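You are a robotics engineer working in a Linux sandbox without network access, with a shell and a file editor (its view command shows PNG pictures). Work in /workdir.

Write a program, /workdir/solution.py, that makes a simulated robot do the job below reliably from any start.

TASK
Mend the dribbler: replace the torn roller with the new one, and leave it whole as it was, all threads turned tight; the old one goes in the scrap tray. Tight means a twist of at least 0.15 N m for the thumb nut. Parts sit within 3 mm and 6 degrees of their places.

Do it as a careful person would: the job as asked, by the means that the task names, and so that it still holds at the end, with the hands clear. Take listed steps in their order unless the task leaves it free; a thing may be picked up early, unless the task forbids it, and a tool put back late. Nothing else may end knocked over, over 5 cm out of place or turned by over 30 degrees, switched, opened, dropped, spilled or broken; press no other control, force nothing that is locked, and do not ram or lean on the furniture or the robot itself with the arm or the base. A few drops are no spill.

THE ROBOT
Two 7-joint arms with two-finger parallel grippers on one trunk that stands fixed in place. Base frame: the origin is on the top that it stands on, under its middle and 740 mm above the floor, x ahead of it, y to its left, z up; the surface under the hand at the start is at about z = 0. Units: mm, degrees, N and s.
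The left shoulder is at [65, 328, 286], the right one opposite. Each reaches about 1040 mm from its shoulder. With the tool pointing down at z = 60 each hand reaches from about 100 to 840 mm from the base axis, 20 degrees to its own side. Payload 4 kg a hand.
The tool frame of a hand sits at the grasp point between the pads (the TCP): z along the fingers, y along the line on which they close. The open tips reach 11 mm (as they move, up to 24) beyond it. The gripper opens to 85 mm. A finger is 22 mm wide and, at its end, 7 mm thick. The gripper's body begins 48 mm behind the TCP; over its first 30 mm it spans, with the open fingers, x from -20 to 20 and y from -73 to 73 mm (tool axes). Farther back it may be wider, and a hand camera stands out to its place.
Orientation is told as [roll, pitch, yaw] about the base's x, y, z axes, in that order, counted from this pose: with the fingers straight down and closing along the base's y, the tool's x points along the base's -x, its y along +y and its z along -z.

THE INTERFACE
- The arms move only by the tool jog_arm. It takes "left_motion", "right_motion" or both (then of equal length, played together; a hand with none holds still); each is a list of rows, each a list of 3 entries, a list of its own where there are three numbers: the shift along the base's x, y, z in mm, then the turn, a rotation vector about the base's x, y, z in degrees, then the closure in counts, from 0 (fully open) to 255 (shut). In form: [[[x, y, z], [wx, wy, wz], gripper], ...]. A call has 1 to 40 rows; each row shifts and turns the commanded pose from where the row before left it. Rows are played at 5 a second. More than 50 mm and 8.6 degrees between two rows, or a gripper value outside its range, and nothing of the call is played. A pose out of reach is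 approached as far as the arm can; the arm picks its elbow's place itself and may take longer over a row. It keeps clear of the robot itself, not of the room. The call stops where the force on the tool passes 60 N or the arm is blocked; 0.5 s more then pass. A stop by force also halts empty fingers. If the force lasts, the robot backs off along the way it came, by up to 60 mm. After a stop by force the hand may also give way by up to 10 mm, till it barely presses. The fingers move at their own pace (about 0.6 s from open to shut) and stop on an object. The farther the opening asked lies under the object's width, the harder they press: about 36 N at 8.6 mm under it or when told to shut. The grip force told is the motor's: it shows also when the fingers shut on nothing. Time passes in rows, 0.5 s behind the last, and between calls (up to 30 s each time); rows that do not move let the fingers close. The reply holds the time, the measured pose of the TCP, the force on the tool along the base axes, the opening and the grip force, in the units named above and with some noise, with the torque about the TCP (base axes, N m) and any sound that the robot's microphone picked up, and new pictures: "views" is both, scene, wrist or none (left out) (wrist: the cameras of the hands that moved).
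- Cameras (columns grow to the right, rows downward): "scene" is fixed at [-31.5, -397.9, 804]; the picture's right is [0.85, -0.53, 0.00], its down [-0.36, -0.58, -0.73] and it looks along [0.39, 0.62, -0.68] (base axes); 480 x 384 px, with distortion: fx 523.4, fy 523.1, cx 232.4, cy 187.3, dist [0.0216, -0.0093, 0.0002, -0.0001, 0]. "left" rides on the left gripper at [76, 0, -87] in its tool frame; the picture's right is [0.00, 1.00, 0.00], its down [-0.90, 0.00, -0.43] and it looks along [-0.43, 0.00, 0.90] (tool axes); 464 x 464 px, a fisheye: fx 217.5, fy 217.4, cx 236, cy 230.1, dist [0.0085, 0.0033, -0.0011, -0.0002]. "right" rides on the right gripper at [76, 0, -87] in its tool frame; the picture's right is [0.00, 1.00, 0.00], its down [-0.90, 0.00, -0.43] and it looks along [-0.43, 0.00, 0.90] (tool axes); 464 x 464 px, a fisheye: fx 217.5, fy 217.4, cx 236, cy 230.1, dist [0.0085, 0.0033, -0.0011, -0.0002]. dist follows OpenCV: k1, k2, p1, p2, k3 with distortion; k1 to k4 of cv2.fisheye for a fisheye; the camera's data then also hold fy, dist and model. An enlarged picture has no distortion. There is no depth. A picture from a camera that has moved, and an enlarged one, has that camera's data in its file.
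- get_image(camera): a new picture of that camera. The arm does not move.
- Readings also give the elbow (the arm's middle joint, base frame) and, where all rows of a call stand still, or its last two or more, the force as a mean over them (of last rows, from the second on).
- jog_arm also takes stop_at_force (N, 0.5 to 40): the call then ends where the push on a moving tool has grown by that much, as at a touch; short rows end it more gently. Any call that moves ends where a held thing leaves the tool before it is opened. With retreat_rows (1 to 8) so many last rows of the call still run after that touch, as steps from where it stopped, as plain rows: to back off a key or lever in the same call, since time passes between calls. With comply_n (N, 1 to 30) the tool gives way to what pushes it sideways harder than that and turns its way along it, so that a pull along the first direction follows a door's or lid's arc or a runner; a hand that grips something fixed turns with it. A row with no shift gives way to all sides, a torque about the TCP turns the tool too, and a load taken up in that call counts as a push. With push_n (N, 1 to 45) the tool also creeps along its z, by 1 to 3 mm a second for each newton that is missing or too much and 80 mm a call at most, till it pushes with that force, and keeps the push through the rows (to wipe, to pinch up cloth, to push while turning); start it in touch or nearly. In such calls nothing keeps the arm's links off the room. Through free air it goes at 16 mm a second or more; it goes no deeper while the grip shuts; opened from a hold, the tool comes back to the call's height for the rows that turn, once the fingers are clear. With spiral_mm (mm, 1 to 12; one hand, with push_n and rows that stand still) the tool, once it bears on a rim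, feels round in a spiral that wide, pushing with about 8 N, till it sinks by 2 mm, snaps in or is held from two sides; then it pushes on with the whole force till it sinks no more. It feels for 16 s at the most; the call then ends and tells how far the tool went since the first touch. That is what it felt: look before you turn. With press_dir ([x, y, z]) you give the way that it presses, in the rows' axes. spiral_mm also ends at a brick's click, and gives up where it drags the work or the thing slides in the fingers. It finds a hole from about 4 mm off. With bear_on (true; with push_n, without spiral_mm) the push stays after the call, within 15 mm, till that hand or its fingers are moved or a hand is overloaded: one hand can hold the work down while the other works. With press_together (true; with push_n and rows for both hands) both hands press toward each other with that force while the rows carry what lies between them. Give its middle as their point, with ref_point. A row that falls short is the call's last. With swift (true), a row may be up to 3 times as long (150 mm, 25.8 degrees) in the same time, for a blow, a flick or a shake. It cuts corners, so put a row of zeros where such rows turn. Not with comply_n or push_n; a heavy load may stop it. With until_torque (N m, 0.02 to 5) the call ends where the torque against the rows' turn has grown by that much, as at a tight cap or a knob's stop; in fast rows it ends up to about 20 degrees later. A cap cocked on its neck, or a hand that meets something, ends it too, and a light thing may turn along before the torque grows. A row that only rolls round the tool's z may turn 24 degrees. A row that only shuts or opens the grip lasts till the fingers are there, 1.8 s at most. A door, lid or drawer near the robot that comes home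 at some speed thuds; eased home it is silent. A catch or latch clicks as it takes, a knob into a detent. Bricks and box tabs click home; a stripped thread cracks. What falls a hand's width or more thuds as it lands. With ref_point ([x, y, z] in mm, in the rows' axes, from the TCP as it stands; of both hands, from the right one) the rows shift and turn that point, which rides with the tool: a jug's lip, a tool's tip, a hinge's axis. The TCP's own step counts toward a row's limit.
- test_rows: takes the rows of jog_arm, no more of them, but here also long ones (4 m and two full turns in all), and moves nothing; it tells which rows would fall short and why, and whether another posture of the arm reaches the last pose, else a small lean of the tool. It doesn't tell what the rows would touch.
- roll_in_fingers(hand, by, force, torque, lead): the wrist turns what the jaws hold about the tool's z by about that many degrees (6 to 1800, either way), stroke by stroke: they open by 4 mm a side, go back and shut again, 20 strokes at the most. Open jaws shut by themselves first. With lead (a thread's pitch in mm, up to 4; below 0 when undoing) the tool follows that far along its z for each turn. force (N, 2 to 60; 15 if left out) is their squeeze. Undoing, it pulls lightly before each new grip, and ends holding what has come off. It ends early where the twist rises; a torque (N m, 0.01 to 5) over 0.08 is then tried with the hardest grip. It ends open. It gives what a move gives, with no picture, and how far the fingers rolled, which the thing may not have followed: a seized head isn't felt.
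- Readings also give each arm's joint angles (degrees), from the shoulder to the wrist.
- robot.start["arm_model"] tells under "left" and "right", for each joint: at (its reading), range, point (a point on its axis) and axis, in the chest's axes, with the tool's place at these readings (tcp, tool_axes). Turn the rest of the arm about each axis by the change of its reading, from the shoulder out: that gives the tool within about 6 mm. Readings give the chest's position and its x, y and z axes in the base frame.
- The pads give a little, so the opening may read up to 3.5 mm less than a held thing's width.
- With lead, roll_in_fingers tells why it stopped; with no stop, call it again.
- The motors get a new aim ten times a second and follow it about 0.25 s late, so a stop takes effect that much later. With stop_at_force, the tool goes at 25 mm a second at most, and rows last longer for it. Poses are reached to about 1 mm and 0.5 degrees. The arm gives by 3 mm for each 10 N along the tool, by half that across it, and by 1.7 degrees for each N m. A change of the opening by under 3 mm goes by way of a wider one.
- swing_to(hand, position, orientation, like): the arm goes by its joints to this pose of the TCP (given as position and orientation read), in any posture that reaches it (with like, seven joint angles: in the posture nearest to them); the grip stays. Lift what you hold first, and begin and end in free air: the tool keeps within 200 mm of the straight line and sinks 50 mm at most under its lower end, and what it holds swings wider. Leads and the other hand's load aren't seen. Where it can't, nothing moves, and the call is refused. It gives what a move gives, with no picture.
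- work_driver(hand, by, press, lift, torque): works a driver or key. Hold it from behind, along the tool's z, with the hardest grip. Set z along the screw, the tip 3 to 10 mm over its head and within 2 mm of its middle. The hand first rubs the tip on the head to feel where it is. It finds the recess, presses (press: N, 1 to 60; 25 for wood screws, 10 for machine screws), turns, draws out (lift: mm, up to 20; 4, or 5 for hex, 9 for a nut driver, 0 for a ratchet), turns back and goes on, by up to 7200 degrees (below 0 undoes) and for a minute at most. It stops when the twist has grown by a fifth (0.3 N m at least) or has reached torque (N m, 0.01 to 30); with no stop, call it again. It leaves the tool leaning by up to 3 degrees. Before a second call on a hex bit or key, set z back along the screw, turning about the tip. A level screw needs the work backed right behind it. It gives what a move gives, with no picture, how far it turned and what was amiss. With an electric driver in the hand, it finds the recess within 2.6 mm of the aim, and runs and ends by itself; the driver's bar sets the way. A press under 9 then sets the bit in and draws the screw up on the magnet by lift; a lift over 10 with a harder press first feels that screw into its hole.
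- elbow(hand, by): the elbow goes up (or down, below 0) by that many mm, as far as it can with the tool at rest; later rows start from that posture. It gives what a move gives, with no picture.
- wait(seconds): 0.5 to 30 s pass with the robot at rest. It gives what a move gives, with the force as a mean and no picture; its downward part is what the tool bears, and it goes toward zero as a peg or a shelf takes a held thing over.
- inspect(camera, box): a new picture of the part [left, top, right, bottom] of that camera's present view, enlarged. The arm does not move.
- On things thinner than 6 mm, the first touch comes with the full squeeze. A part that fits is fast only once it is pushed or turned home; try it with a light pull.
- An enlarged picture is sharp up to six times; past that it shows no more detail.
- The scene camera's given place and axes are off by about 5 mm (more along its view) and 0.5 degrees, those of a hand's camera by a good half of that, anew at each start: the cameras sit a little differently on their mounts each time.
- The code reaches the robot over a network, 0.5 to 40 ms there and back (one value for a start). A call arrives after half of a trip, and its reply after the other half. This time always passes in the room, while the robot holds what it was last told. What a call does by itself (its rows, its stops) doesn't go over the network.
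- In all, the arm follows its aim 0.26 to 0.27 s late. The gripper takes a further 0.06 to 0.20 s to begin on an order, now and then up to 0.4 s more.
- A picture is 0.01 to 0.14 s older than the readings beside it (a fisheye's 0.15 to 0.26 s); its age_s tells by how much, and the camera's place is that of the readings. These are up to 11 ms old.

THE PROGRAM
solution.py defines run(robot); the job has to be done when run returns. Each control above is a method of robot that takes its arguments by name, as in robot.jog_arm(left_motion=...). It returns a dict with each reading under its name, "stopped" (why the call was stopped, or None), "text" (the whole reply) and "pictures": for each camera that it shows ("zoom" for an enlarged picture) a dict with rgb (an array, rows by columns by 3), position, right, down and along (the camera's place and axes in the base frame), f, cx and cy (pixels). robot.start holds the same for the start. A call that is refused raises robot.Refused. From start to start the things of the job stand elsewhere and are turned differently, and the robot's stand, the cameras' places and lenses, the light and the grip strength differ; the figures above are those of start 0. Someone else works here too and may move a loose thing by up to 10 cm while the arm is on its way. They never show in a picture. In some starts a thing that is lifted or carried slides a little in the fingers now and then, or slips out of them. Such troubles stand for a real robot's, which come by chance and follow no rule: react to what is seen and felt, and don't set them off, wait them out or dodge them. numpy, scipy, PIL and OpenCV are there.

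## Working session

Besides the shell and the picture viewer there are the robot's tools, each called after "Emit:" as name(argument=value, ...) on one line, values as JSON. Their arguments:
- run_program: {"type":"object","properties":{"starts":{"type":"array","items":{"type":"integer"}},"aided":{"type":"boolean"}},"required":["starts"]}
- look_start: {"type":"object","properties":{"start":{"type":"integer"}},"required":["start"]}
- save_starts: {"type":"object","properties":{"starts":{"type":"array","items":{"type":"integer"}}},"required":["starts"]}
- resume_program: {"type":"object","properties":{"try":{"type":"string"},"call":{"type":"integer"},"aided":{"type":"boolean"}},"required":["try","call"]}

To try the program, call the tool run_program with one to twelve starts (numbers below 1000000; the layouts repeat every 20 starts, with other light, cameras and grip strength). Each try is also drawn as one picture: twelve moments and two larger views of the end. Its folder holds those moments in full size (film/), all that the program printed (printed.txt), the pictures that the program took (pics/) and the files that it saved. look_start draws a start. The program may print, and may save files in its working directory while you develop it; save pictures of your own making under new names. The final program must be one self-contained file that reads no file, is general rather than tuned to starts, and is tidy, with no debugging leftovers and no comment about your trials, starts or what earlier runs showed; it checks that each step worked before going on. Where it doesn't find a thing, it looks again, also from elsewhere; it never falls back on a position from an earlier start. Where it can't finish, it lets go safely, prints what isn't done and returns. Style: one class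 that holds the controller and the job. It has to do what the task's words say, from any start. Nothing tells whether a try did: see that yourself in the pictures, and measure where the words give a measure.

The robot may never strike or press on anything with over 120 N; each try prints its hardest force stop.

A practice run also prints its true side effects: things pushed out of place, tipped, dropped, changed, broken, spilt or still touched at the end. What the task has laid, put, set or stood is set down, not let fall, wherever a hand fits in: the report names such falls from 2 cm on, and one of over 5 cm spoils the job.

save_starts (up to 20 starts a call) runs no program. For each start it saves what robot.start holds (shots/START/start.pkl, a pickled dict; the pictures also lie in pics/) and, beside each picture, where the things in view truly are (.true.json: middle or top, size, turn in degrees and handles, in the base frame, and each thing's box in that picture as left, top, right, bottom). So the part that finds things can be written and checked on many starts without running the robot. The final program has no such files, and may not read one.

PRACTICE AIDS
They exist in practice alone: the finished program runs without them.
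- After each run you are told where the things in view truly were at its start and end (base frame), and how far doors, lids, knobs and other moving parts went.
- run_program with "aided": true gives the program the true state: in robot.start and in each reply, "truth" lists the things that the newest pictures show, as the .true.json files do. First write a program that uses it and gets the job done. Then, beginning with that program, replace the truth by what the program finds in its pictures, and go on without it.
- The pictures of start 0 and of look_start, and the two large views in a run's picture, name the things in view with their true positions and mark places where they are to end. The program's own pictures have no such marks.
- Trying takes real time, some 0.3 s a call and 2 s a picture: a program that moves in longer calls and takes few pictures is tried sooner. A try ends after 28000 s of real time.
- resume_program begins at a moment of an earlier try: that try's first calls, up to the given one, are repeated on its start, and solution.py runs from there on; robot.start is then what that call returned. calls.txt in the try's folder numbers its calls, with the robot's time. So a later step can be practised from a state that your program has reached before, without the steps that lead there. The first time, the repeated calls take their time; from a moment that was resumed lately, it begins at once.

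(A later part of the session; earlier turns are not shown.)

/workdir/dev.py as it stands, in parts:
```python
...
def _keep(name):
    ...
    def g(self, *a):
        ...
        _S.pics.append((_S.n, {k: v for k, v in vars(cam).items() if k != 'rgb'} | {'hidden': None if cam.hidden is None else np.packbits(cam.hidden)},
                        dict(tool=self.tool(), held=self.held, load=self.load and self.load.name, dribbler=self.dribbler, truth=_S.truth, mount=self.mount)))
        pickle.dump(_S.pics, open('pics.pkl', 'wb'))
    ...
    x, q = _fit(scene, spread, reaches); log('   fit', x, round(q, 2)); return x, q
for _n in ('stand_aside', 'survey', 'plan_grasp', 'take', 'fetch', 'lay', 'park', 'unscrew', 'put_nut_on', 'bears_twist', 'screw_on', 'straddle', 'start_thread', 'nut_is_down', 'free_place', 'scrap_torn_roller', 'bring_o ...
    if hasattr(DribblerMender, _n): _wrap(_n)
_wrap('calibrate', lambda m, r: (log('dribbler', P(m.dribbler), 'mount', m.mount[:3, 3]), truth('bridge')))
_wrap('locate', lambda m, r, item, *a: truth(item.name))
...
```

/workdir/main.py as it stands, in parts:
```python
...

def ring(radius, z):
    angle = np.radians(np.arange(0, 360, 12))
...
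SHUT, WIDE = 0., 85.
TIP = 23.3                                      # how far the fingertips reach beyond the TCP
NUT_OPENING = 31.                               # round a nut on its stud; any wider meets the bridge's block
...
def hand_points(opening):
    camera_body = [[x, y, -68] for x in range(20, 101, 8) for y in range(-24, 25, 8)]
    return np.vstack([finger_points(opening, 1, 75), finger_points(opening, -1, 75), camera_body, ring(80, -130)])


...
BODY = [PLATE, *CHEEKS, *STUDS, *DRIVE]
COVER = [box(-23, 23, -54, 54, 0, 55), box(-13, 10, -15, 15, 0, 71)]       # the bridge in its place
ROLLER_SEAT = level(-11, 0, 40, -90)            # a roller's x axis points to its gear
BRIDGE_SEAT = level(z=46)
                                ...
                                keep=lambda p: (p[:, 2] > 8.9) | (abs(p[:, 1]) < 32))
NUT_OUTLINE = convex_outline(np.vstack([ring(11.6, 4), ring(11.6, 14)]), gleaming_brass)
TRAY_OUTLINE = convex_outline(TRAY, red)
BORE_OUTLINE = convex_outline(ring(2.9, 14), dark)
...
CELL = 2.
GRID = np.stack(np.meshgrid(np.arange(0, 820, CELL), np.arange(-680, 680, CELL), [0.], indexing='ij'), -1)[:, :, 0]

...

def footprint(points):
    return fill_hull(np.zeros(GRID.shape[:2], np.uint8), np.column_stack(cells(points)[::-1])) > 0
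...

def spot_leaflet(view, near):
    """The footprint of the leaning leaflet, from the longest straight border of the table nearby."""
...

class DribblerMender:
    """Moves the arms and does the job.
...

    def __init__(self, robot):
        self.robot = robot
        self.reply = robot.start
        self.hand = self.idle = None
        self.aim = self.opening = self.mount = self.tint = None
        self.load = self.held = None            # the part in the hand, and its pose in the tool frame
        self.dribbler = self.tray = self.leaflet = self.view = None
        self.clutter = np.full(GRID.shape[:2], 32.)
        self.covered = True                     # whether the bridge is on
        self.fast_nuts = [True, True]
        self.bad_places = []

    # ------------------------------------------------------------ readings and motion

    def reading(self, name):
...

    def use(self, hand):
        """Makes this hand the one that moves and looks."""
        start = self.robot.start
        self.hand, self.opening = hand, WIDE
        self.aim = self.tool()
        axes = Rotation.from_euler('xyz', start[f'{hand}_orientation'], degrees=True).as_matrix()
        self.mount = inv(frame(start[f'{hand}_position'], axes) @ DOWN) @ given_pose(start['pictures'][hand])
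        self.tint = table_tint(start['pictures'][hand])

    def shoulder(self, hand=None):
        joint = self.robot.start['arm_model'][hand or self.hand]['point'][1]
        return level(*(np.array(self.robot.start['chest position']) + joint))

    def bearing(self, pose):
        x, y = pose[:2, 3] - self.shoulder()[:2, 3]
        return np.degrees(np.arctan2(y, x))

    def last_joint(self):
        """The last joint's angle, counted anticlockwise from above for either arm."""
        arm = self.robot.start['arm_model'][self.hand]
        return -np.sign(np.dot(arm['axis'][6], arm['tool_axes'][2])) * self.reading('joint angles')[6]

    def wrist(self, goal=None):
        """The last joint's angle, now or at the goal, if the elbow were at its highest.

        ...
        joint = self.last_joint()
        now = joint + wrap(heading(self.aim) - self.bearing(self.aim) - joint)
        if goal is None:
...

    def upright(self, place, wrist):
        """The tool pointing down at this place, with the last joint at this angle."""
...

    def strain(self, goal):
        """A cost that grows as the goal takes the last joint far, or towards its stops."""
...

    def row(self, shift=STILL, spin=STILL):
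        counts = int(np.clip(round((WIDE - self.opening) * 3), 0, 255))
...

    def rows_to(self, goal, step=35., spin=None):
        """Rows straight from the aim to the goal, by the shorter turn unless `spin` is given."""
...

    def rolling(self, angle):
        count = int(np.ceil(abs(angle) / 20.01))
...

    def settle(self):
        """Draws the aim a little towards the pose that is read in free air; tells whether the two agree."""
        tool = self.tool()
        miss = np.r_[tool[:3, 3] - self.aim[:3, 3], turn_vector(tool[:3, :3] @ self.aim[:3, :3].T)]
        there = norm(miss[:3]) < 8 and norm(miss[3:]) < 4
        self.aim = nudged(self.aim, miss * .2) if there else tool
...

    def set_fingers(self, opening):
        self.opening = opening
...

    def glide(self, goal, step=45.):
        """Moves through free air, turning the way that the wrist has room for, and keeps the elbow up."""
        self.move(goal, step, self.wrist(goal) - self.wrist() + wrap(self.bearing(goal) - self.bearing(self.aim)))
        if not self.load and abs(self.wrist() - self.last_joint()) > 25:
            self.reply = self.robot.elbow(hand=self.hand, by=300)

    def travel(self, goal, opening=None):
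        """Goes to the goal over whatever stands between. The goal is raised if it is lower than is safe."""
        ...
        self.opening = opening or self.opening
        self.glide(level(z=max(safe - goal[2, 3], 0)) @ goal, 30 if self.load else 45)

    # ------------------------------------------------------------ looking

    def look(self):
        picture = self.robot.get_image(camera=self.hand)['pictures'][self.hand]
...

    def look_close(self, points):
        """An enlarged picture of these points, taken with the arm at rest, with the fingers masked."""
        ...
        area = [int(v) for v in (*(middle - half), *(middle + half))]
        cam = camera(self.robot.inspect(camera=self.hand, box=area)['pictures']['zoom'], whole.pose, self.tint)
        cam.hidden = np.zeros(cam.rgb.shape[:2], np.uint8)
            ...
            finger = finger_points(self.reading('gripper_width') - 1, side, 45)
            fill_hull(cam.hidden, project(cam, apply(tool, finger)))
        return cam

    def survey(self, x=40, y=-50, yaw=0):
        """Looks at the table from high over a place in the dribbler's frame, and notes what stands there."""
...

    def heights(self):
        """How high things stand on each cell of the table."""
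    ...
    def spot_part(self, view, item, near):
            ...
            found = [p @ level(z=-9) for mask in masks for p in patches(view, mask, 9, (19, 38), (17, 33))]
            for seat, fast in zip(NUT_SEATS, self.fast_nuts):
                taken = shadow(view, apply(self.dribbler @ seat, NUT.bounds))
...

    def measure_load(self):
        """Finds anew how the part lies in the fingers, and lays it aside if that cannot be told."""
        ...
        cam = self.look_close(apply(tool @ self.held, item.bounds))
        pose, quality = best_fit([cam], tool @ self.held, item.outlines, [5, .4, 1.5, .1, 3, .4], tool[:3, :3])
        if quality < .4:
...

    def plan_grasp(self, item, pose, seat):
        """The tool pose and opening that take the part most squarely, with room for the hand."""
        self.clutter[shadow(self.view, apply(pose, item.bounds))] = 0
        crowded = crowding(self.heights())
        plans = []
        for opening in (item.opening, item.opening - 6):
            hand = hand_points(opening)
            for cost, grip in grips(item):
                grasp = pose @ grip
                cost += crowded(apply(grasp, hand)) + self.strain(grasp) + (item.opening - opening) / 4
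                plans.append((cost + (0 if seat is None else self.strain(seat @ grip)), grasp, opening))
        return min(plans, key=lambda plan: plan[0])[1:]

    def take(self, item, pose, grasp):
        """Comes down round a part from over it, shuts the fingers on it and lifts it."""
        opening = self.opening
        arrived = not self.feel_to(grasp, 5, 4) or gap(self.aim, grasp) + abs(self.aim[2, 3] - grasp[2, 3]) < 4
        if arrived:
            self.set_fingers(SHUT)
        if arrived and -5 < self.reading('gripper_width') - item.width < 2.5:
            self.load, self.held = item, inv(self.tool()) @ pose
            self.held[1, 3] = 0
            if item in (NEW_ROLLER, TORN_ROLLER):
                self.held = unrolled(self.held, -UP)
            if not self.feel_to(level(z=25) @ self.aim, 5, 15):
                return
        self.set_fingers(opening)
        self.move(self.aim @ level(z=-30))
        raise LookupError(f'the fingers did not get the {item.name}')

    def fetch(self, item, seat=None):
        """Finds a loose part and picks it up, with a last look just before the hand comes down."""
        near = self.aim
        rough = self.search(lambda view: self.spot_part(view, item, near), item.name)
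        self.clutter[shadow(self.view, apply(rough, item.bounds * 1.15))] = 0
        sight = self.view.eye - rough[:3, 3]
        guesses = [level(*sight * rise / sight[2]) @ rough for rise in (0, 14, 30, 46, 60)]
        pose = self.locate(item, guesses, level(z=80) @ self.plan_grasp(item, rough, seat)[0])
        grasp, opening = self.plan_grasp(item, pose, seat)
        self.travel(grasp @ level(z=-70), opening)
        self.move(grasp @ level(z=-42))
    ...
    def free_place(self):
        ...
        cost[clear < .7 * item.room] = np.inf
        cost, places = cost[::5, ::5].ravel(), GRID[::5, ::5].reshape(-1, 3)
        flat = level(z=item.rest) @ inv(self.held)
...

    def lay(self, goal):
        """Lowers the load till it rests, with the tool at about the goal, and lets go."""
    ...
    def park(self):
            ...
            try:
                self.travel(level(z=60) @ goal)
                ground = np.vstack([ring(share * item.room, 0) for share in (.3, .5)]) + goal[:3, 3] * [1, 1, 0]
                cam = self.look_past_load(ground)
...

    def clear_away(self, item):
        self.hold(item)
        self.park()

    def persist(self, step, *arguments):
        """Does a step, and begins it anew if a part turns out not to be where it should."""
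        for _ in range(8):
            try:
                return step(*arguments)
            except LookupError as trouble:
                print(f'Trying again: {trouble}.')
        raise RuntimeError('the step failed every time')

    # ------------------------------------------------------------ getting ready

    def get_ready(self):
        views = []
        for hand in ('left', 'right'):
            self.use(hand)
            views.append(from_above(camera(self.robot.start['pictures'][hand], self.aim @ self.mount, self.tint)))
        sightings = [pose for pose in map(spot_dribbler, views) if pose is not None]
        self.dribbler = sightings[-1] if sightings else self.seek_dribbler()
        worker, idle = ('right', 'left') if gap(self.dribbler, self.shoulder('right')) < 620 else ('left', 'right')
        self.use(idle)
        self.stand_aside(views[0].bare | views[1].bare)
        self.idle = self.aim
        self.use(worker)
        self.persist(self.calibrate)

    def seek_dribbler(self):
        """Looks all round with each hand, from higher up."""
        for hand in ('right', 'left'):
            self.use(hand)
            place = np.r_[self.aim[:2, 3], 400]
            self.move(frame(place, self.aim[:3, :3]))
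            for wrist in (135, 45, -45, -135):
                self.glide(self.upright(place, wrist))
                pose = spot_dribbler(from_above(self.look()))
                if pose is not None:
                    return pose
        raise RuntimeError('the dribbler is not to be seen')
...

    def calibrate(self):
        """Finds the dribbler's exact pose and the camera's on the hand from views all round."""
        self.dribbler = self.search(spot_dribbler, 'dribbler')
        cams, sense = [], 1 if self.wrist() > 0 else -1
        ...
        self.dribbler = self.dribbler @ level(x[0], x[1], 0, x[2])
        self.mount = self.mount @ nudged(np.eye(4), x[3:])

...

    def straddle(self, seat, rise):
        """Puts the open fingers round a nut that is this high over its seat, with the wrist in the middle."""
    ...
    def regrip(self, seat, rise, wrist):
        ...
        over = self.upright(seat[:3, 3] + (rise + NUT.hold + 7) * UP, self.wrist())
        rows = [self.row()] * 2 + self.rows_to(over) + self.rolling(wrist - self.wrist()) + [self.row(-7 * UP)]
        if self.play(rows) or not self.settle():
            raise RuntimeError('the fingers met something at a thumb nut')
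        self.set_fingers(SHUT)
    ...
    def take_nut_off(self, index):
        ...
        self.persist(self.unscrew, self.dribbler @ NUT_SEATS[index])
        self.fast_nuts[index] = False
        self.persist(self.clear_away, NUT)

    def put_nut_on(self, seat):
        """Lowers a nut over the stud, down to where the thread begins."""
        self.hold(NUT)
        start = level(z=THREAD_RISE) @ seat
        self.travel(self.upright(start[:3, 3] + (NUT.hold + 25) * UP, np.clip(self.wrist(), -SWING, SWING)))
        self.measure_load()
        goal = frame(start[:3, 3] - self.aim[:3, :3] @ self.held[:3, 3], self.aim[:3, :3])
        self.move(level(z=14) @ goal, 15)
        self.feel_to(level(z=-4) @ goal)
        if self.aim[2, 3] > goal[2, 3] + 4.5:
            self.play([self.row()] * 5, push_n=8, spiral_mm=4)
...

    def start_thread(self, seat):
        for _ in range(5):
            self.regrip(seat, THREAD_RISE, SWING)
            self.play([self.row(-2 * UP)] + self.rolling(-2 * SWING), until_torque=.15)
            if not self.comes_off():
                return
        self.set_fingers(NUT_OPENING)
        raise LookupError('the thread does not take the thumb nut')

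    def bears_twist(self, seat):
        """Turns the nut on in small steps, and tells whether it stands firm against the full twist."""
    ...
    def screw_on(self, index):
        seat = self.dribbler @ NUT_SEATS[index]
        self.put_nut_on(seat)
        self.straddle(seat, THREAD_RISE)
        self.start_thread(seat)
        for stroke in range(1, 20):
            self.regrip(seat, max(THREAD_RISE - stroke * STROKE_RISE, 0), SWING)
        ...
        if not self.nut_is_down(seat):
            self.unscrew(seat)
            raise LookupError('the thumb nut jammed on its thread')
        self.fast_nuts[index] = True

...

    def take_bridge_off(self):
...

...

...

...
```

```bash
cd /workdir && cat > e2.py <<'E'
from ed import edit
s = open('main.py').read()
def between(a, b):
    i = s.index(a); return s[i:s.index(b, i)]

edit(
"""def ring(radius, z):""",
"""def solid(corners):
    \"\"\"Points all through a box.\"\"\"
    spans = [np.linspace(low, high, int((high - low) / 6) + 2) for low, high in zip(corners.min(0), corners.max(0))]
    return np.stack(np.meshgrid(*spans), -1).reshape(-1, 3)


def ring(radius, z):""",

"""TIP = 23.3 """, """UPPER_ARM, FOREARM, WRIST = 421., 314., 309.    # the last from the wrist's middle to the TCP
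TIP = 23.3 """,

"""    return np.vstack([finger_points(opening, 1, 75), finger_points(opening, -1, 75), camera_body, ring(80, -130)])
""",
"""    wrist = [ring(80, -back) for back in (130, 190, 250, 310)]
    return np.vstack([finger_points(opening, 1, 75), finger_points(opening, -1, 75), camera_body, *wrist])
""",

"""COVER = [box(-23, 23, -54, 54, 0, 55), box(-13, 10, -15, 15, 0, 71)]       # the bridge in its place
""",
"""COVER = [box(-23, 23, -54, 54, 0, 55), box(-13, 10, -15, 15, 0, 71),       # the bridge in its place
         ring(12, 69) + [12, -46, 0], ring(12, 69) + [12, 46, 0]]           # and the nuts on it
""",

"np.arange(-680, 680, CELL)", "np.arange(-850, 850, CELL)",

"""NUT_OUTLINE = convex_outline(np.vstack([ring(11.6, 4), ring(11.6, 14)]), gleaming_brass)
""",
"""NUT_OUTLINE = convex_outline(np.vstack([ring(11.6, 4), ring(11.6, 14)]), gleaming_brass)
""",

between("    def __init__(self, robot):", "    # ------------------------------------------------------------ readings and motion"),
'''    def __init__(self, robot):
        self.robot = robot
        self.reply = robot.start
        self.hand = self.worker = self.helper = None
        self.aim = self.opening = None          # what the moving hand was last told
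        self.mounts, self.aside = {}, {}        # for each hand, its camera's pose on it and where it waits
        self.load = self.held = None            # the part in the hand, and its pose in the tool frame
        self.dribbler = self.tray = self.leaflet = self.view = None
        self.clutter = np.full(GRID.shape[:2], 32.)
        self.covered = True                     # whether the bridge is on
        self.nuts_on = [True, True]
        self.bad_places, self.false_leads = [], []

''',

between("    def use(self, hand):", "    def last_joint(self):"),
'''    def use(self, hand):
        """Makes this hand the one that moves and looks."""
        self.hand, self.opening = hand, WIDE
        self.aim = self.tool()
        self.mounts.setdefault(hand, inv(self.aim) @ given_pose(self.robot.start['pictures'][hand]))

    def shoulder(self, hand=None):
        joint = self.robot.start['arm_model'][hand or self.hand]['point'][1]
        return level(*(np.array(self.robot.start['chest position']) + joint))

    def bearing(self, pose):
        x, y = pose[:2, 3] - self.shoulder()[:2, 3]
        return np.degrees(np.arctan2(y, x))

    def posture(self, goal):
        """The wrist's distance from the shoulder, its bend and its roll at the goal, with the elbow at its highest."""
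        line = apply(goal, [0, 0, -WRIST]) - self.shoulder()[:3, 3]
        span = norm(line)
        drop = np.arccos(np.clip((span ** 2 + FOREARM ** 2 - UPPER_ARM ** 2) / (2 * span * FOREARM), -1, 1))
        slope = max(np.arcsin(line[2] / span) - drop, -1.5)
        x, y, z = np.r_[line[:2] / norm(line[:2]) * np.cos(slope), np.sin(slope)] @ goal[:3, :3]
        return SimpleNamespace(span=span, bend=np.degrees(np.arccos(z)), roll=np.degrees(np.arctan2(y, x)))

''',

between("        now = joint + wrap(heading(self.aim)", "    def upright(self, place, wrist):"),
'''        now = joint + wrap(self.posture(self.aim).roll - joint)
        if goal is None:
            return now
        then = self.posture(goal).roll
        return then + 360 * np.sign(now) if abs(then) > 172 and then * now < 0 else then

''',

between("    def strain(self, goal):", "    def row(self"),
'''    def stretch(self, goal):
        """A cost that grows as the goal takes the arm too far out or in, or the wrist too straight or bent."""
        arm = self.posture(goal)
        return (max(arm.span - 705, 255 - arm.span, 0) + max(arm.bend - 108, 15 - arm.bend, 0)) / 5

    def strain(self, goal):
        """The stretch, and a cost that grows as the goal takes the last joint far, or towards its stops."""
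        wrist = self.wrist(goal)
        return self.stretch(goal) + max(abs(wrist) - 140, 0) / 20 + abs(wrist - self.wrist()) / 250

''',

between("    def rows_to(self, goal", "    def rolling(self"),
'''    def way_to(self, goal, step=35., spin=0.):
        """Poses straight from the aim to the goal, turning about the vertical the way that is nearest to `spin`."""
        yaw = [np.degrees(np.arctan2(-pose[0, 1], pose[1, 1])) for pose in (self.aim, goal)]
        lean = [turn_vector((level(yaw=-y) @ pose @ DOWN)[:3, :3]) for y, pose in zip(yaw, (self.aim, goal))]
        spin += wrap(yaw[1] - yaw[0] - spin)
        shift = goal[:3, 3] - self.aim[:3, 3]
        count = int(max(1, np.ceil(norm(shift) / step), np.ceil(np.hypot(spin, norm(lean[1] - lean[0])) / 8)))
        return [level(*self.aim[:3, 3] + shift * t, yaw[0] + spin * t)
                @ frame(axes=turn(lean[0] + (lean[1] - lean[0]) * t)) @ DOWN for t in np.linspace(0, 1, count + 1)]

    def roomy_way_to(self, goal, step):
        """The same, turning the way that the wrist has room for."""
        return self.way_to(goal, step, self.wrist(goal) - self.wrist() + wrap(self.bearing(goal) - self.bearing(self.aim)))

    def rows_along(self, way):
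        return [self.row(b[:3, 3] - a[:3, 3], turn_vector(b[:3, :3] @ a[:3, :3].T)) for a, b in zip(way, way[1:])]

''',

between("    def settle(self):", "    def set_fingers(self"),
'''    def settle(self, tolerance=8.):
        """Draws the aim a little towards the pose that is read in free air; tells whether the two agree."""
        tool = self.tool()
        miss = np.r_[tool[:3, 3] - self.aim[:3, 3], turn_vector(tool[:3, :3] @ self.aim[:3, :3].T)]
        there = norm(miss[:3]) < tolerance and norm(miss[3:]) < tolerance / 2
        self.aim = nudged(self.aim, miss * .2) if there else tool
        return there

    def follow(self, way):
        """Moves through free air along these poses, and makes up for what it falls short by."""
        goal = way[-1]
        for tolerance in (4, 4, 8):
            if self.play(self.rows_along(way) + [self.row()]) and 'left the tool' not in self.reply['stopped']:
                break
            if self.settle(tolerance) and norm(self.aim[:3, 3] - goal[:3, 3]) < tolerance:
                return
            way = self.way_to(goal, 20)
        raise LookupError(f'the hand did not get to {goal[:3, 3].round()}')

    def move(self, goal, step=35.):
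        self.follow(self.way_to(goal, step))

    def feel_to(self, goal, step=1.5, force=3.):
        """Moves gently towards the goal. Tells whether something was touched on the way."""
        return self.play(self.rows_along(self.way_to(goal, step)), stop_at_force=force)

''',

"""        self.move(goal, step, self.wrist(goal) - self.wrist() + wrap(self.bearing(goal) - self.bearing(self.aim)))
""", """        self.follow(self.roomy_way_to(goal, step))
""",

"""    # ------------------------------------------------------------ looking
""",
'''    def carry(self, goal):
        """Takes the load to over the goal, all the way as low as is safe, so that it has not far to fall."""
        way = self.roomy_way_to(goal, 18)
        heights = ndimage.maximum_filter(np.maximum(self.heights(), 26), 7) + 10
        body = np.vstack([hand_points(self.load.width), apply(self.held, solid(self.load.bounds))])
        swept = np.array([apply(level(z=-pose[2, 3]) @ pose, body) for pose in way])
        lowest = ndimage.maximum_filter1d((heights[cells(swept)] - swept[..., 2]).max(1), 3)
        lowest[0] = max(lowest[0], self.aim[2, 3])
        steps = np.arange(len(way))
        profile = (lowest - 22 * abs(steps - steps[:, None])).max(1)
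        way = [level(z=z - pose[2, 3]) @ pose for z, pose in zip(profile, way)]
        self.follow(self.way_to(way[0], 15) + way)

    def stand_aside(self):
        high = level(z=400 - self.aim[2, 3]) @ self.aim
        if not self.stretch(high):
            self.move(high)
        self.travel(self.upright(self.aside[self.hand][:3, 3], np.clip(self.wrist(), -140, 140)), step=25)

    def change_to(self, hand):
        if hand != self.hand:
            self.stand_aside()
            self.use(hand)

    # ------------------------------------------------------------ looking
''',

"def travel(self, goal, opening=None):", "def travel(self, goal, opening=None, step=45.):",
"@ goal, 30 if self.load else 45)", "@ goal, step)",

between("    def look(self):", "    def look_close(self"),
'''    def camera(self, picture):
        tint = table_tint(self.robot.start['pictures'][self.hand])
        return camera(picture, self.tool() @ self.mounts[self.hand], tint)

    def look(self):
        return self.camera(self.robot.get_image(camera=self.hand)['pictures'][self.hand])

''',
"""        tool = self.tool()
        whole = camera(self.robot.start['pictures'][self.hand], tool @ self.mount, self.tint)
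""", """        whole = self.camera(self.robot.start['pictures'][self.hand])
""",
"camera(self.robot.inspect(camera=self.hand, box=area)['pictures']['zoom'], whole.pose, self.tint)",
"self.camera(self.robot.inspect(camera=self.hand, box=area)['pictures']['zoom'])",
"project(cam, apply(tool, finger))", "project(cam, apply(self.tool(), finger))",

between("    def survey(self, x=40", "    def heights(self):"),
'''    def note(self, view):
        """Notes what the view shows to stand on the table."""
        self.view = view
        clutter = np.where(view.bare, 0., np.where(wooden(view.c), 12., 32.))
        clutter[shadow(view, apply(self.dribbler, np.vstack([PLATE, box(-25, 25, -58, 58, 0, 72)])))] = 0
        self.clutter[view.seen] = ndimage.median_filter(clutter, 3)[view.seen]
        return view

    def survey(self, x=40, y=-50, yaw=0):
        """Looks at the table from high over a place in the dribbler's frame."""
        stand = self.dribbler @ level(x, y, 330, yaw) @ DOWN
        self.travel(self.upright(stand[:3, 3], np.clip(self.wrist(stand), -160, 160)), None if self.load else WIDE)
        view = self.note(from_above(self.look(), laden=bool(self.load)))
        if not self.load and (yaw == 0 or self.leaflet is None):
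            self.leaflet = spot_leaflet(view, self.dribbler) or self.leaflet
        return view

    def search(self, spot):
        """Surveys the table from one place after another till spot(view) gives something."""
        for stand in ((40, -50, 0), (40, -190, 0), (-30, -50, 180), (-50, 60, 0), (0, -120, -90)):
            found = spot(self.survey(*stand))
            if found is not None:
                return found
        return None

    def look_round(self, spot):
        """Looks four ways from where the hand is, till spot(view) gives something."""
        for wrist in np.copysign(1, self.wrist()) * np.array([135, 45, -45, -135]):
            self.glide(self.upright(self.aim[:3, 3], wrist))
            found = spot(from_above(self.look()))
            if found is not None:
                return found
        return None

    def inland(self):
        """How far each cell lies inside what is known to be table; beyond that there may be walls."""
        known = [GRID[self.clutter == 0]] + [apply(self.shoulder(hand), ring(130, 0)) for hand in self.mounts]
        if self.leaflet:
            known.append(apply(self.leaflet.pose, box(0, LEAFLET_DEPTH - 40, *self.leaflet.span, 0, 0)))
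        return ndimage.distance_transform_edt(footprint(np.vstack(known))) * CELL

''',

between("            for seat, fast in zip(NUT_SEATS, self.fast_nuts):", "    def measure_load(self):"),
'''            for seat, on in zip(NUT_SEATS, self.nuts_on):
                taken = shadow(view, apply(self.dribbler @ seat, NUT.bounds))
                found = [p for p in found if not (on and taken[cells(p[:3, 3])])]
        doubts = [sum(gap(pose, lead) < 25 for lead in self.false_leads) for pose in found]
        ranked = [(gap(pose, near) + 200 * doubt, pose) for pose, doubt in zip(found, doubts) if doubt < 3]
        return min(ranked, key=lambda entry: entry[0])[1] if ranked else None

    def find(self, item, near):
        """Roughly where a loose part lies. If it is not round the dribbler, both hands look farther afield."""
        def spot(view):
            return self.spot_part(self.note(view), item, near)

        rough = self.search(spot)
        for hand in (self.worker, self.helper):
            if rough is None:
                self.change_to(hand)
                self.stand_aside()
                rough = self.look_round(spot)
        self.change_to(self.worker)
        return required(rough, item.name)

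    def look_down_on(self, item, rough):
        """Spots a part again from as nearly over it as the hand can safely get."""
        reach = away(self.shoulder())
        score = np.where((self.inland() > 150) & (reach > 270) & (reach < 560), -away(rough), -np.inf)
        self.travel(self.upright(peak(score) + 300 * UP, 0), WIDE)
        return required(self.spot_part(self.note(from_above(self.look())), item, rough), item.name)

    def locate(self, item, guesses, over):
        """Looks at a part from two sides, ending at the tool pose `over`, and gives its exact pose."""
        beside = min((over @ level(y=side) for side in (55, -55)), key=lambda pose: gap(pose, self.dribbler))
        cams, fits = [], []
        for pose in (beside, over):
            self.travel(pose, item.opening)
            cams.append(self.look_close(np.vstack([apply(guess, item.bounds) for guess in guesses])))
        for guess in guesses:
            fits.append(fit_part(cams, item, guess))
            if fits[-1][1] > .85:
                break
        pose, quality = max(fits, key=lambda found: found[1])
        if quality < .55:
            raise LookupError(f'the {item.name} is not where it was')
        return pose

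''',
"[5, .4, 1.5, .1, 3, .4]", "[3, .4, 3, .1, 3, .4]",

between("    def plan_grasp(self", "    def lay(self, goal):"),
'''    def plan_grasp(self, item, pose, seat):
        """The tool pose and opening that take the part most squarely, with room for the hand."""
        self.clutter[shadow(self.view, apply(pose, item.bounds))] = 0
        crowded = crowding(np.where(self.inland() > 0, self.heights(), 500))
        plans = []
        for opening in (item.opening, item.opening - 6):
            hand = hand_points(opening)
            for cost, grip in grips(item):
                grasp = pose @ grip
                cost += crowded(apply(grasp, hand)) + self.strain(grasp) + (item.opening - opening) / 4
                plans.append((cost + (0 if seat is None else self.strain(seat @ grip)), grasp, opening))
        return min(plans, key=lambda plan: plan[0])[1:]

    def take(self, item, pose, grasp):
        """Comes down round a part from over it, shuts the fingers on it and lifts it."""
        opening = self.opening
        self.feel_to(grasp, 5, 4)
        arrived = norm(self.tool()[:3, 3] - grasp[:3, 3]) < 4
        if arrived:
            self.set_fingers(SHUT)
        if arrived and -5 < self.reading('gripper_width') - item.width < 2.5:
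            self.load, self.held = item, inv(self.tool()) @ pose
            self.held[1, 3] = 0
            if item in (NEW_ROLLER, TORN_ROLLER):
                self.held = unrolled(self.held, -UP)
            if not self.feel_to(level(z=25) @ self.aim, 5, 15):
                return
        self.set_fingers(opening)
        self.move(self.aim @ level(z=-30))
        raise LookupError(f'the fingers did not get the {item.name}')

    def pick_up(self, item, rough, seat=None):
        """Locates a part that was spotted and takes it, with a last look just before the hand comes down."""
        self.false_leads.append(rough)
        if gap(rough, frame(self.view.eye)) > 280:
            rough = self.look_down_on(item, rough)
        self.clutter[shadow(self.view, apply(rough, item.bounds * 1.15))] = 0
        grasp, opening = self.plan_grasp(item, rough, seat)
        if not self.inland()[cells(apply(grasp, hand_points(opening)))].all():
            raise LookupError(f'the {item.name} lies too near the edge of the table')
        sight = self.view.eye - rough[:3, 3]
        guesses = [level(*sight * rise / sight[2]) @ rough for rise in (0, 14, 30, 46, 60)]
        pose = self.locate(item, guesses, level(z=80) @ grasp)
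        self.false_leads.pop()
        grasp, opening = self.plan_grasp(item, pose, seat)
        self.travel(grasp @ level(z=-70), opening)
        self.move(grasp @ level(z=-42))
        cam = self.look_close(apply(pose, item.bounds))
        still, quality = fit_pose([cam], pose, item.outlines, [4, 4, .01, .01, .01, 3])
        if quality < .45 or gap(still, pose) > 2.5:
            raise LookupError(f'the {item.name} has moved')
        self.take(item, pose, grasp)

    def fetch(self, item, near, seat=None):
        """Finds a loose part and picks it up. The other hand brings it back if it has strayed out of reach."""
        rough = self.find(item, near)
        if self.stretch(self.plan_grasp(item, rough, seat)[0]) > 4 or gap(rough, self.aside[self.helper]) < 180:
            self.change_to(self.helper)
            self.pick_up(item, rough)
            self.park()
            raise LookupError(f'the {item.name} had strayed out of reach')
        self.pick_up(item, rough, seat)

    def lies_square(self):
        """Whether the load lies in the fingers so that it can be seated."""
        return self.held[2, 2] < -np.cos(np.radians(8)) and abs(self.held[0, 3]) < 11

    def hold(self, item, seat):
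        """Gets a part squarely into the fingers, if need be by laying it down and taking it anew."""
        for _ in range(4):
            if not self.load:
                self.fetch(item, seat, None if item is NUT else seat)
            if self.lies_square():
                return
            self.park()
        raise LookupError(f'the {item.name} cannot be taken squarely')

    def free_place(self):
        """The tool pose that lays the load on bare table near the dribbler, with room for it and for the hand."""
        item, heights = self.load, self.heights()
        clear = ndimage.distance_transform_edt(ndimage.binary_closing(heights == 0)) * CELL
        cost = away(self.aim) / 40 + np.maximum(item.room - clear, 0) / 4
        for pose, distance in ((self.dribbler, 220), (self.shoulder(self.worker), 600)):
            cost += np.maximum(away(pose) - distance, 0) / 15
        keep_off = [(self.shoulder(self.worker), 290), (level(), 190), (self.aside[self.helper], 260)]
        for pose, distance in keep_off + [(place, 60) for place in self.bad_places]:
            cost += np.maximum(distance + 50 - away(pose), 0) / 40 + np.maximum(distance - away(pose), 0) / 4
        roomy = clear[::5, ::5] > .7 * item.room
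        if not roomy.any():
            raise LookupError('there is no free place on the table')
        places = GRID[::5, ::5][roomy]
        crossed = heights[cells(np.linspace(self.aim[:3, 3], places, 24))] > 0
        cost = (cost[::5, ::5] + 0)[roomy] + crossed.mean(0) * away(self.aim)[::5, ::5][roomy] / 20
        flat = level(z=item.rest) @ inv(self.held)
        flat = level(yaw=heading(self.aim) - heading(flat)) @ flat
        crowded, hand = crowding(heights), hand_points(item.opening)
        goals = [(cost[k], level(*places[k], yaw) @ flat) for k in np.argsort(cost)[:80] for yaw in (0, 45, -45, 90, -90)]
        return min(goals, key=lambda goal: goal[0] + crowded(apply(goal[1], hand)) + 2 * self.strain(goal[1]))[1]

'''.replace("(cost[::5, ::5] + 0)", "cost[::5, ::5]"),

"                self.travel(level(z=60) @ goal)\n", "                self.carry(goal)\n",

between("    def clear_away(self, item):", "    def calibrate(self):"),
'''    def clear_away(self, item):
        """Lays a loose part on the table, unless it has already come to lie clear of the dribbler."""
        if not self.load:
            rough = self.find(item, self.dribbler)
            if not footprint(apply(self.dribbler, box(-90, 80, -115, 115, 0, 0)))[cells(rough[:3, 3])]:
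                return
            self.pick_up(item, rough)
        self.park()

    def persist(self, step, *arguments):
        """Does a step, and begins it anew if a part turns out not to be where it should."""
        for _ in range(10):
            try:
                if not self.load:
                    self.change_to(self.worker)
                return step(*arguments)
            except LookupError as trouble:
                print(f'Trying again: {trouble}.')
        raise RuntimeError('the step failed every time')

    # ------------------------------------------------------------ getting ready

    def get_ready(self):
        views = []
        for hand in ('left', 'right'):
            self.use(hand)
            views.append(from_above(self.camera(self.robot.start['pictures'][hand])))
        sightings = [pose for pose in map(spot_dribbler, views) if pose is not None]
        self.dribbler = sightings[-1] if sightings else self.seek_dribbler()
        for view in views:
            self.note(view)
        self.aside = {hand: self.waiting_place(hand) for hand in self.mounts}
        right_reaches = gap(self.dribbler, self.shoulder('right')) < 620
        self.worker, self.helper = ('right', 'left') if right_reaches else ('left', 'right')
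        self.use(self.helper)
        self.persist(self.calibrate)

    def seek_dribbler(self):
        """Looks all round with each hand, from higher up."""
        for hand in ('right', 'left'):
            self.use(hand)
            self.move(level(z=400 - self.aim[2, 3]) @ self.aim)
            pose = self.look_round(spot_dribbler)
            if pose is not None:
                return pose
        raise RuntimeError('the dribbler is not to be seen')

    def waiting_place(self, hand):
        """A place for a hand that is high and away from the work, but well over the table."""
        reach = away(self.shoulder(hand))
        score = np.minimum(self.inland(), 160) * 2 + np.minimum(away(self.dribbler), 360) - reach / 10
        return frame(peak(np.where((reach > 215) & (reach < 450) & (GRID[..., 0] >= 230), score, -np.inf)) + 400 * UP)

''',
"self.dribbler = self.search(spot_dribbler, 'dribbler')", "self.dribbler = required(self.search(spot_dribbler), 'dribbler')",
"self.mount = self.mount @ nudged(np.eye(4), x[3:])", "self.mounts[self.hand] = self.mounts[self.hand] @ nudged(np.eye(4), x[3:])",

"""def footprint(points):""",
'''def away(pose):
    """Each cell's level distance from the pose."""
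    return norm(GRID[..., :2] - pose[:2, 3], axis=-1)


def peak(score):
    return GRID[np.unravel_index(score.argmax(), score.shape)]


def footprint(points):''',

"""class DribblerMender:""",
'''def required(found, name):
    if found is None:
        raise LookupError(f'the {name} is not to be seen')
    return found


class DribblerMender:''',

"self.rows_to(over) + self.rolling", "self.rows_along(self.way_to(over)) + self.rolling",
"raise RuntimeError('the fingers met something at a thumb nut')", "raise LookupError('the fingers met something at a thumb nut')",
"self.fast_nuts[index] = False", "self.nuts_on[index] = False",

between("    def put_nut_on(self, seat):", "        self.feel_to(level(z=-4) @ goal)\n        if self.aim[2, 3] > goal[2, 3] + 4.5"),
'''    def put_nut_on(self, seat):
        """Lowers a nut over the stud, down to where the thread begins."""
        self.hold(NUT, seat)
        self.measure_load()
        start = seat[:3, 3] + THREAD_RISE * UP
        axes = self.upright(start, np.clip(self.wrist(), -SWING, SWING))[:3, :3]
        goal = frame(start - axes @ self.held[:3, 3], axes)
        self.carry(goal)
        self.move(level(z=14) @ goal, 15)
''',

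between("    def start_thread(self, seat):", "    def bears_twist(self"),
'''    def start_thread(self, seat):
        """Turns a nut that lies on its stud till it holds against a pull, and tells whether it does."""
        for _ in range(5):
            self.regrip(seat, THREAD_RISE, SWING)
            self.play([self.row(-2 * UP)] + self.rolling(-2 * SWING), until_torque=.15)
            if not self.comes_off():
                return True
        return False

''',
"""        self.put_nut_on(seat)
        self.straddle(seat, THREAD_RISE)
        self.start_thread(seat)
""",
"""        if not self.nuts_on[index]:
            self.put_nut_on(seat)
        self.nuts_on[index] = True
        self.straddle(seat, THREAD_RISE)
        if not self.start_thread(seat):
            self.nuts_on[index] = False
            self.set_fingers(NUT_OPENING)
            raise LookupError('the thread does not take the thumb nut')
""",
"""            self.unscrew(seat)
            raise LookupError('the thumb nut jammed on its thread')
        self.fast_nuts[index] = True
""",
"""            self.unscrew(seat)
            self.nuts_on[index] = False
            raise LookupError('the thumb nut jammed on its thread')
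""",

"""        self.tray = self.search(
            lambda view: next(iter(patches(view, red(view.c) > .5, 25, (140, 190), (82, 128))), None), 'scrap tray')
""", """        self.tray = required(self.search(spot_tray), 'scrap tray')
""",
"def spot_leaflet(view, near):",
"""def spot_tray(view):
    return next(iter(patches(view, red(view.c) > .5, 25, (140, 190), (82, 128))), None)


def spot_leaflet(view, near):""",
"self.fetch(TORN_ROLLER)", "self.fetch(TORN_ROLLER, self.dribbler)",
"        self.travel(level(z=90) @ goal)\n", "        self.carry(goal)\n",

between("        self.travel(level(z=height + 15) @ seat @ inv(self.held))", "        self.move(level(z=height) @ goal, 15)"),
'''        self.carry(seat @ inv(self.held))
        self.measure_load()
        if not self.lies_square():
            self.park()
            raise LookupError('the part has shifted in the fingers')
        goal = seat @ inv(self.held)
''',
"""        if abs(self.held[0, 3]) > 10:
            self.park()
            self.fetch(NEW_ROLLER, seat)
""", "",
"self.move(level(z=max(250 - self.aim[2, 3], 0)) @ self.aim)", "self.move(level(z=np.clip(250 - self.aim[2, 3], 0, 130)) @ self.aim)",
)
edit("mount=self.mount)", "mount=self.mounts[self.hand])", "'mount', m.mount[:3, 3]", "'mount', m.mounts[m.hand][:3, 3]",
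     "'fetch', 'lay'", "'fetch', 'find', 'pick_up', 'carry', 'change_to', 'look_down_on', 'look_round', 'lay'", f='dev.py')
E
python3 e2.py && python3 -c "import main" && grep -n "rows_to\|self.mount\b\|self.tint\|self.idle\|fast_nuts" main.py
```

```text
(no output)
```

```bash
cd /workdir && cat > e3.py <<'E'
from ed import edit
s = open('main.py').read()
def between(a, b):
    i = s.index(a); return s[i:s.index(b, i)]
edit(
"""        self.nuts_on = [True, True]
""", """        self.studs = [SimpleNamespace(seat=None, has_nut=True) for _ in NUT_SEATS]
""",
"""            for seat, on in zip(NUT_SEATS, self.nuts_on):
                taken = shadow(view, apply(self.dribbler @ seat, NUT.bounds))
                found = [p for p in found if not (on and taken[cells(p[:3, 3])])]
""", """            for stud in self.studs:
                taken = shadow(view, apply(stud.seat, NUT.bounds))
                found = [p for p in found if not (stud.has_nut and taken[cells(p[:3, 3])])]
""",
"""        self.mounts[self.hand] = self.mounts[self.hand] @ nudged(np.eye(4), x[3:])
""", """        self.mounts[self.hand] = self.mounts[self.hand] @ nudged(np.eye(4), x[3:])
        for stud, seat in zip(self.studs, NUT_SEATS):
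            stud.seat = self.dribbler @ seat
""",
between("    def straddle(self, seat, rise):", "    # ------------------------------------------------------------ the bridge and the rollers"),
'''    def straddle(self, stud, rise):
        """Puts the open fingers round a nut that is this high over its seat, with the wrist in the middle."""
        self.travel(self.upright(stud.seat[:3, 3] + 65 * UP, 0), NUT_OPENING)
        if self.feel_to(self.upright(stud.seat[:3, 3] + (rise + NUT.hold + 7) * UP, 0), 5, 4):
            self.move(level(z=30) @ self.aim)
            raise LookupError('something is in the way of the fingers at a thumb nut')

    def regrip(self, stud, rise, wrist):
        """Lets go of a nut on its stud, rolls the wrist to this angle and takes the nut again."""
        self.opening = NUT_OPENING
        over = self.upright(stud.seat[:3, 3] + (rise + NUT.hold + 7) * UP, self.wrist())
        rows = [self.row()] * 2 + self.rows_along(self.way_to(over)) + self.rolling(wrist - self.wrist())
        if self.play(rows + [self.row(-7 * UP)]) or not self.settle():
            raise LookupError('the fingers met something at a thumb nut')
        self.set_fingers(SHUT)
        stud.has_nut = self.grips_width(NUT)
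        if not stud.has_nut:
            self.set_fingers(NUT_OPENING)
            raise LookupError('the thumb nut is not on its stud')

    def comes_off(self):
        """Pulls lightly at the nut in the fingers, and tells whether it follows."""
        before = self.tool()[2, 3]
        self.play([self.row(5 * UP)] + [self.row()] * 3)
        follows = self.tool()[2, 3] - before > 3 and self.reading('mean force')[2] > -3
        self.play([self.row(-5 * UP)])
        return follows

    def unscrew(self, stud):
        """Ends with the nut off its thread, in the fingers."""
        self.straddle(stud, 0)
        for stroke in range(24):
            rise = min(stroke * STROKE_RISE, THREAD_RISE)
            self.regrip(stud, rise, -SWING)
            self.play(self.rolling(2 * SWING) + [self.row(STROKE_RISE * UP)])
            if rise > THREAD_RISE - 1.5 and self.comes_off() and self.grips_width(NUT):
                self.load, self.held, stud.has_nut = NUT, DOWN @ level(z=-NUT.hold), False
                return
        raise RuntimeError('a thumb nut does not come off')

    def take_nut_off(self, stud):
        if stud.has_nut:
            self.survey()
            self.unscrew(stud)
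        self.clear_away(NUT)

    def put_nut_on(self, stud):
        """Lowers a nut over the stud, down to where the thread begins."""
        self.hold(NUT, stud.seat)
        self.measure_load()
        start = stud.seat[:3, 3] + THREAD_RISE * UP
        axes = self.upright(start, np.clip(self.wrist(), -SWING, SWING))[:3, :3]
        goal = frame(start - axes @ self.held[:3, 3], axes)
        self.carry(goal)
        self.move(level(z=14) @ goal, 15)
        self.feel_to(level(z=-4) @ goal)
        if self.aim[2, 3] > goal[2, 3] + 4.5:
            self.play([self.row()] * 5, push_n=8, spiral_mm=4)
        if not -3.5 < self.aim[2, 3] - goal[2, 3] < 4.5:
            self.park()
            raise LookupError('the thumb nut did not go over the stud')
        self.set_fingers(NUT_OPENING)
        stud.has_nut = True

    def start_thread(self, stud):
        """Turns a nut that lies on its stud till it holds against a pull."""
        self.straddle(stud, THREAD_RISE)
        for _ in range(5):
            self.regrip(stud, THREAD_RISE, SWING)
            self.play([self.row(-2 * UP)] + self.rolling(-2 * SWING), until_torque=.15)
            if not self.comes_off():
                return
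        self.set_fingers(NUT_OPENING)
        stud.has_nut = False
        raise LookupError('the thread does not take the thumb nut')

    def bears_twist(self, stud):
        """Turns the nut on in small steps, and tells whether it stands firm against the full twist."""
        self.regrip(stud, 0, 40)
        twists = [0.]
        for _ in range(26):
            self.play(self.rolling(-3) + [self.row()])
            twists.append(self.reading('moment')[2])
            if np.mean(twists[-2:]) > TIGHT:
                return True
        return np.convolve(twists, np.ones(3) / 3).max() > .19

    def nut_is_down(self, stud):
        """Lets go of a nut and feels for its top with the shut fingers."""
        top = frame(apply(stud.seat, [0, 0, NUT.bounds[:, 2].max() + TIP]), self.aim[:3, :3])
        self.set_fingers(NUT_OPENING)
        self.move(level(z=10) @ top, 15)
        self.set_fingers(SHUT)
        touched = self.feel_to(level(z=-4) @ top)
        rise = self.aim[2, 3] - top[2, 3]
        self.move(level(z=25) @ top, 15)
        return touched and rise < 2

    def screw_on(self, stud):
        if not stud.has_nut:
            self.put_nut_on(stud)
        self.start_thread(stud)
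        for stroke in range(1, 20):
            self.regrip(stud, max(THREAD_RISE - stroke * STROKE_RISE, 0), SWING)
            rows = [self.row(-STROKE_RISE * UP)] + self.rolling(-2 * SWING)
            if self.play(rows, until_torque=.15) and self.bears_twist(stud):
                break
        else:
            raise RuntimeError('a thumb nut does not get tight')
        if not self.nut_is_down(stud):
            self.unscrew(stud)
            raise LookupError('the thumb nut jammed on its thread')

''',
"""        if arrived and -5 < self.reading('gripper_width') - item.width < 2.5:
""", """        if arrived and self.grips_width(item):
""",
"""    def glide(self, goal, step=45.):""", """    def grips_width(self, item):
        return -5 < self.reading('gripper_width') - item.width < 2.5

    def glide(self, goal, step=45.):""",
"""        self.persist(self.clear_away, BRIDGE)
""", """        self.clear_away(BRIDGE)
""",
between("        steps = [\n", "            except (LookupError, RuntimeError, self.robot.Refused) as trouble:\n                print(f'Stopped"),
'''        steps = [
            ('find the dribbler', self.get_ready),
            ('measure where it stands', self.calibrate),
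            ('take the first nut off', self.take_nut_off, self.studs[0]),
            ('take the second nut off', self.take_nut_off, self.studs[1]),
            ('take the bridge off', self.take_bridge_off),
            ('put the torn roller in the scrap tray', self.scrap_torn_roller),
            ('seat the new roller', self.seat_new_roller),
            ('put the bridge back', self.seat_bridge),
            ('screw the first nut tight', self.screw_on, self.studs[0]),
            ('screw the second nut tight', self.screw_on, self.studs[1]),
        ]
        for done, (_, *step) in enumerate(steps):
            try:
                self.persist(*step)
''',
"except (LookupError, RuntimeError, self.robot.Refused) as trouble:\n                print(f'Stopped: {trouble}. Not done: {\"; \".join(name for name, _ in steps[done:])}.')",
"except (RuntimeError, self.robot.Refused) as trouble:\n                print(f'Stopped: {trouble}. Not done: {\"; \".join(name for name, *_ in steps[done:])}.')",
"""        self.use(self.helper)
        self.persist(self.calibrate)
""", """        self.use(self.helper)
""",
"""        views = []
        for hand in ('left', 'right'):
            self.use(hand)
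            views.append(from_above(self.camera(self.robot.start['pictures'][hand])))
""", """        views = []
        for hand in ('left', 'right'):
            self.use(hand)
            views.append(from_above(self.look()))
""",
)
E
python3 e3.py && python3 -c "import main" && cat > tw2.py <<'E'

# fault injection: DROPS[start] = {(item, nth carry of it): row at which the fingers open}
def inject(m, drops):
    count = {}
    carry, proxy = m.carry, m.robot
    def rigged(goal):
        name = m.load.name; count[name] = count.get(name, 0) + 1
        at = drops.get((name, count[name]))
        if at is None: return carry(goal)
        real = Proxy.__getattr__(proxy, 'jog_arm')
        def jog(**k):
            del proxy.jog_arm
            rows = k[m.hand + '_motion']
            first = next(i for i, r in enumerate(rows) if np.hypot(*r[0][:2]) > .3 or i == len(rows) - 1)
            n = min(max(first + at if at >= 0 else len(rows) + at, 0), len(rows) - 1)
            wide = int((85 - m.load.width - 14) * 3)
            rows = rows[:n] + [[r[0], r[1], wide] for r in (rows + [m.row()] * 3)[n:n + 2]] + [m.row()] * 2
            print('INJECTED drop of', name, 'row', n, 'of', len(k[m.hand + '_motion']))
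            r = real(**{m.hand + '_motion': rows})
            r = real(**{m.hand + '_motion': [[[0, 0, 0], [0, 0, 0], 255]]})
            return dict(r, stopped='the held thing left the tool')
        proxy.jog_arm = jog
        return carry(goal)
    m.carry = rigged
E
./build.sh
```

```text
(no output)
```

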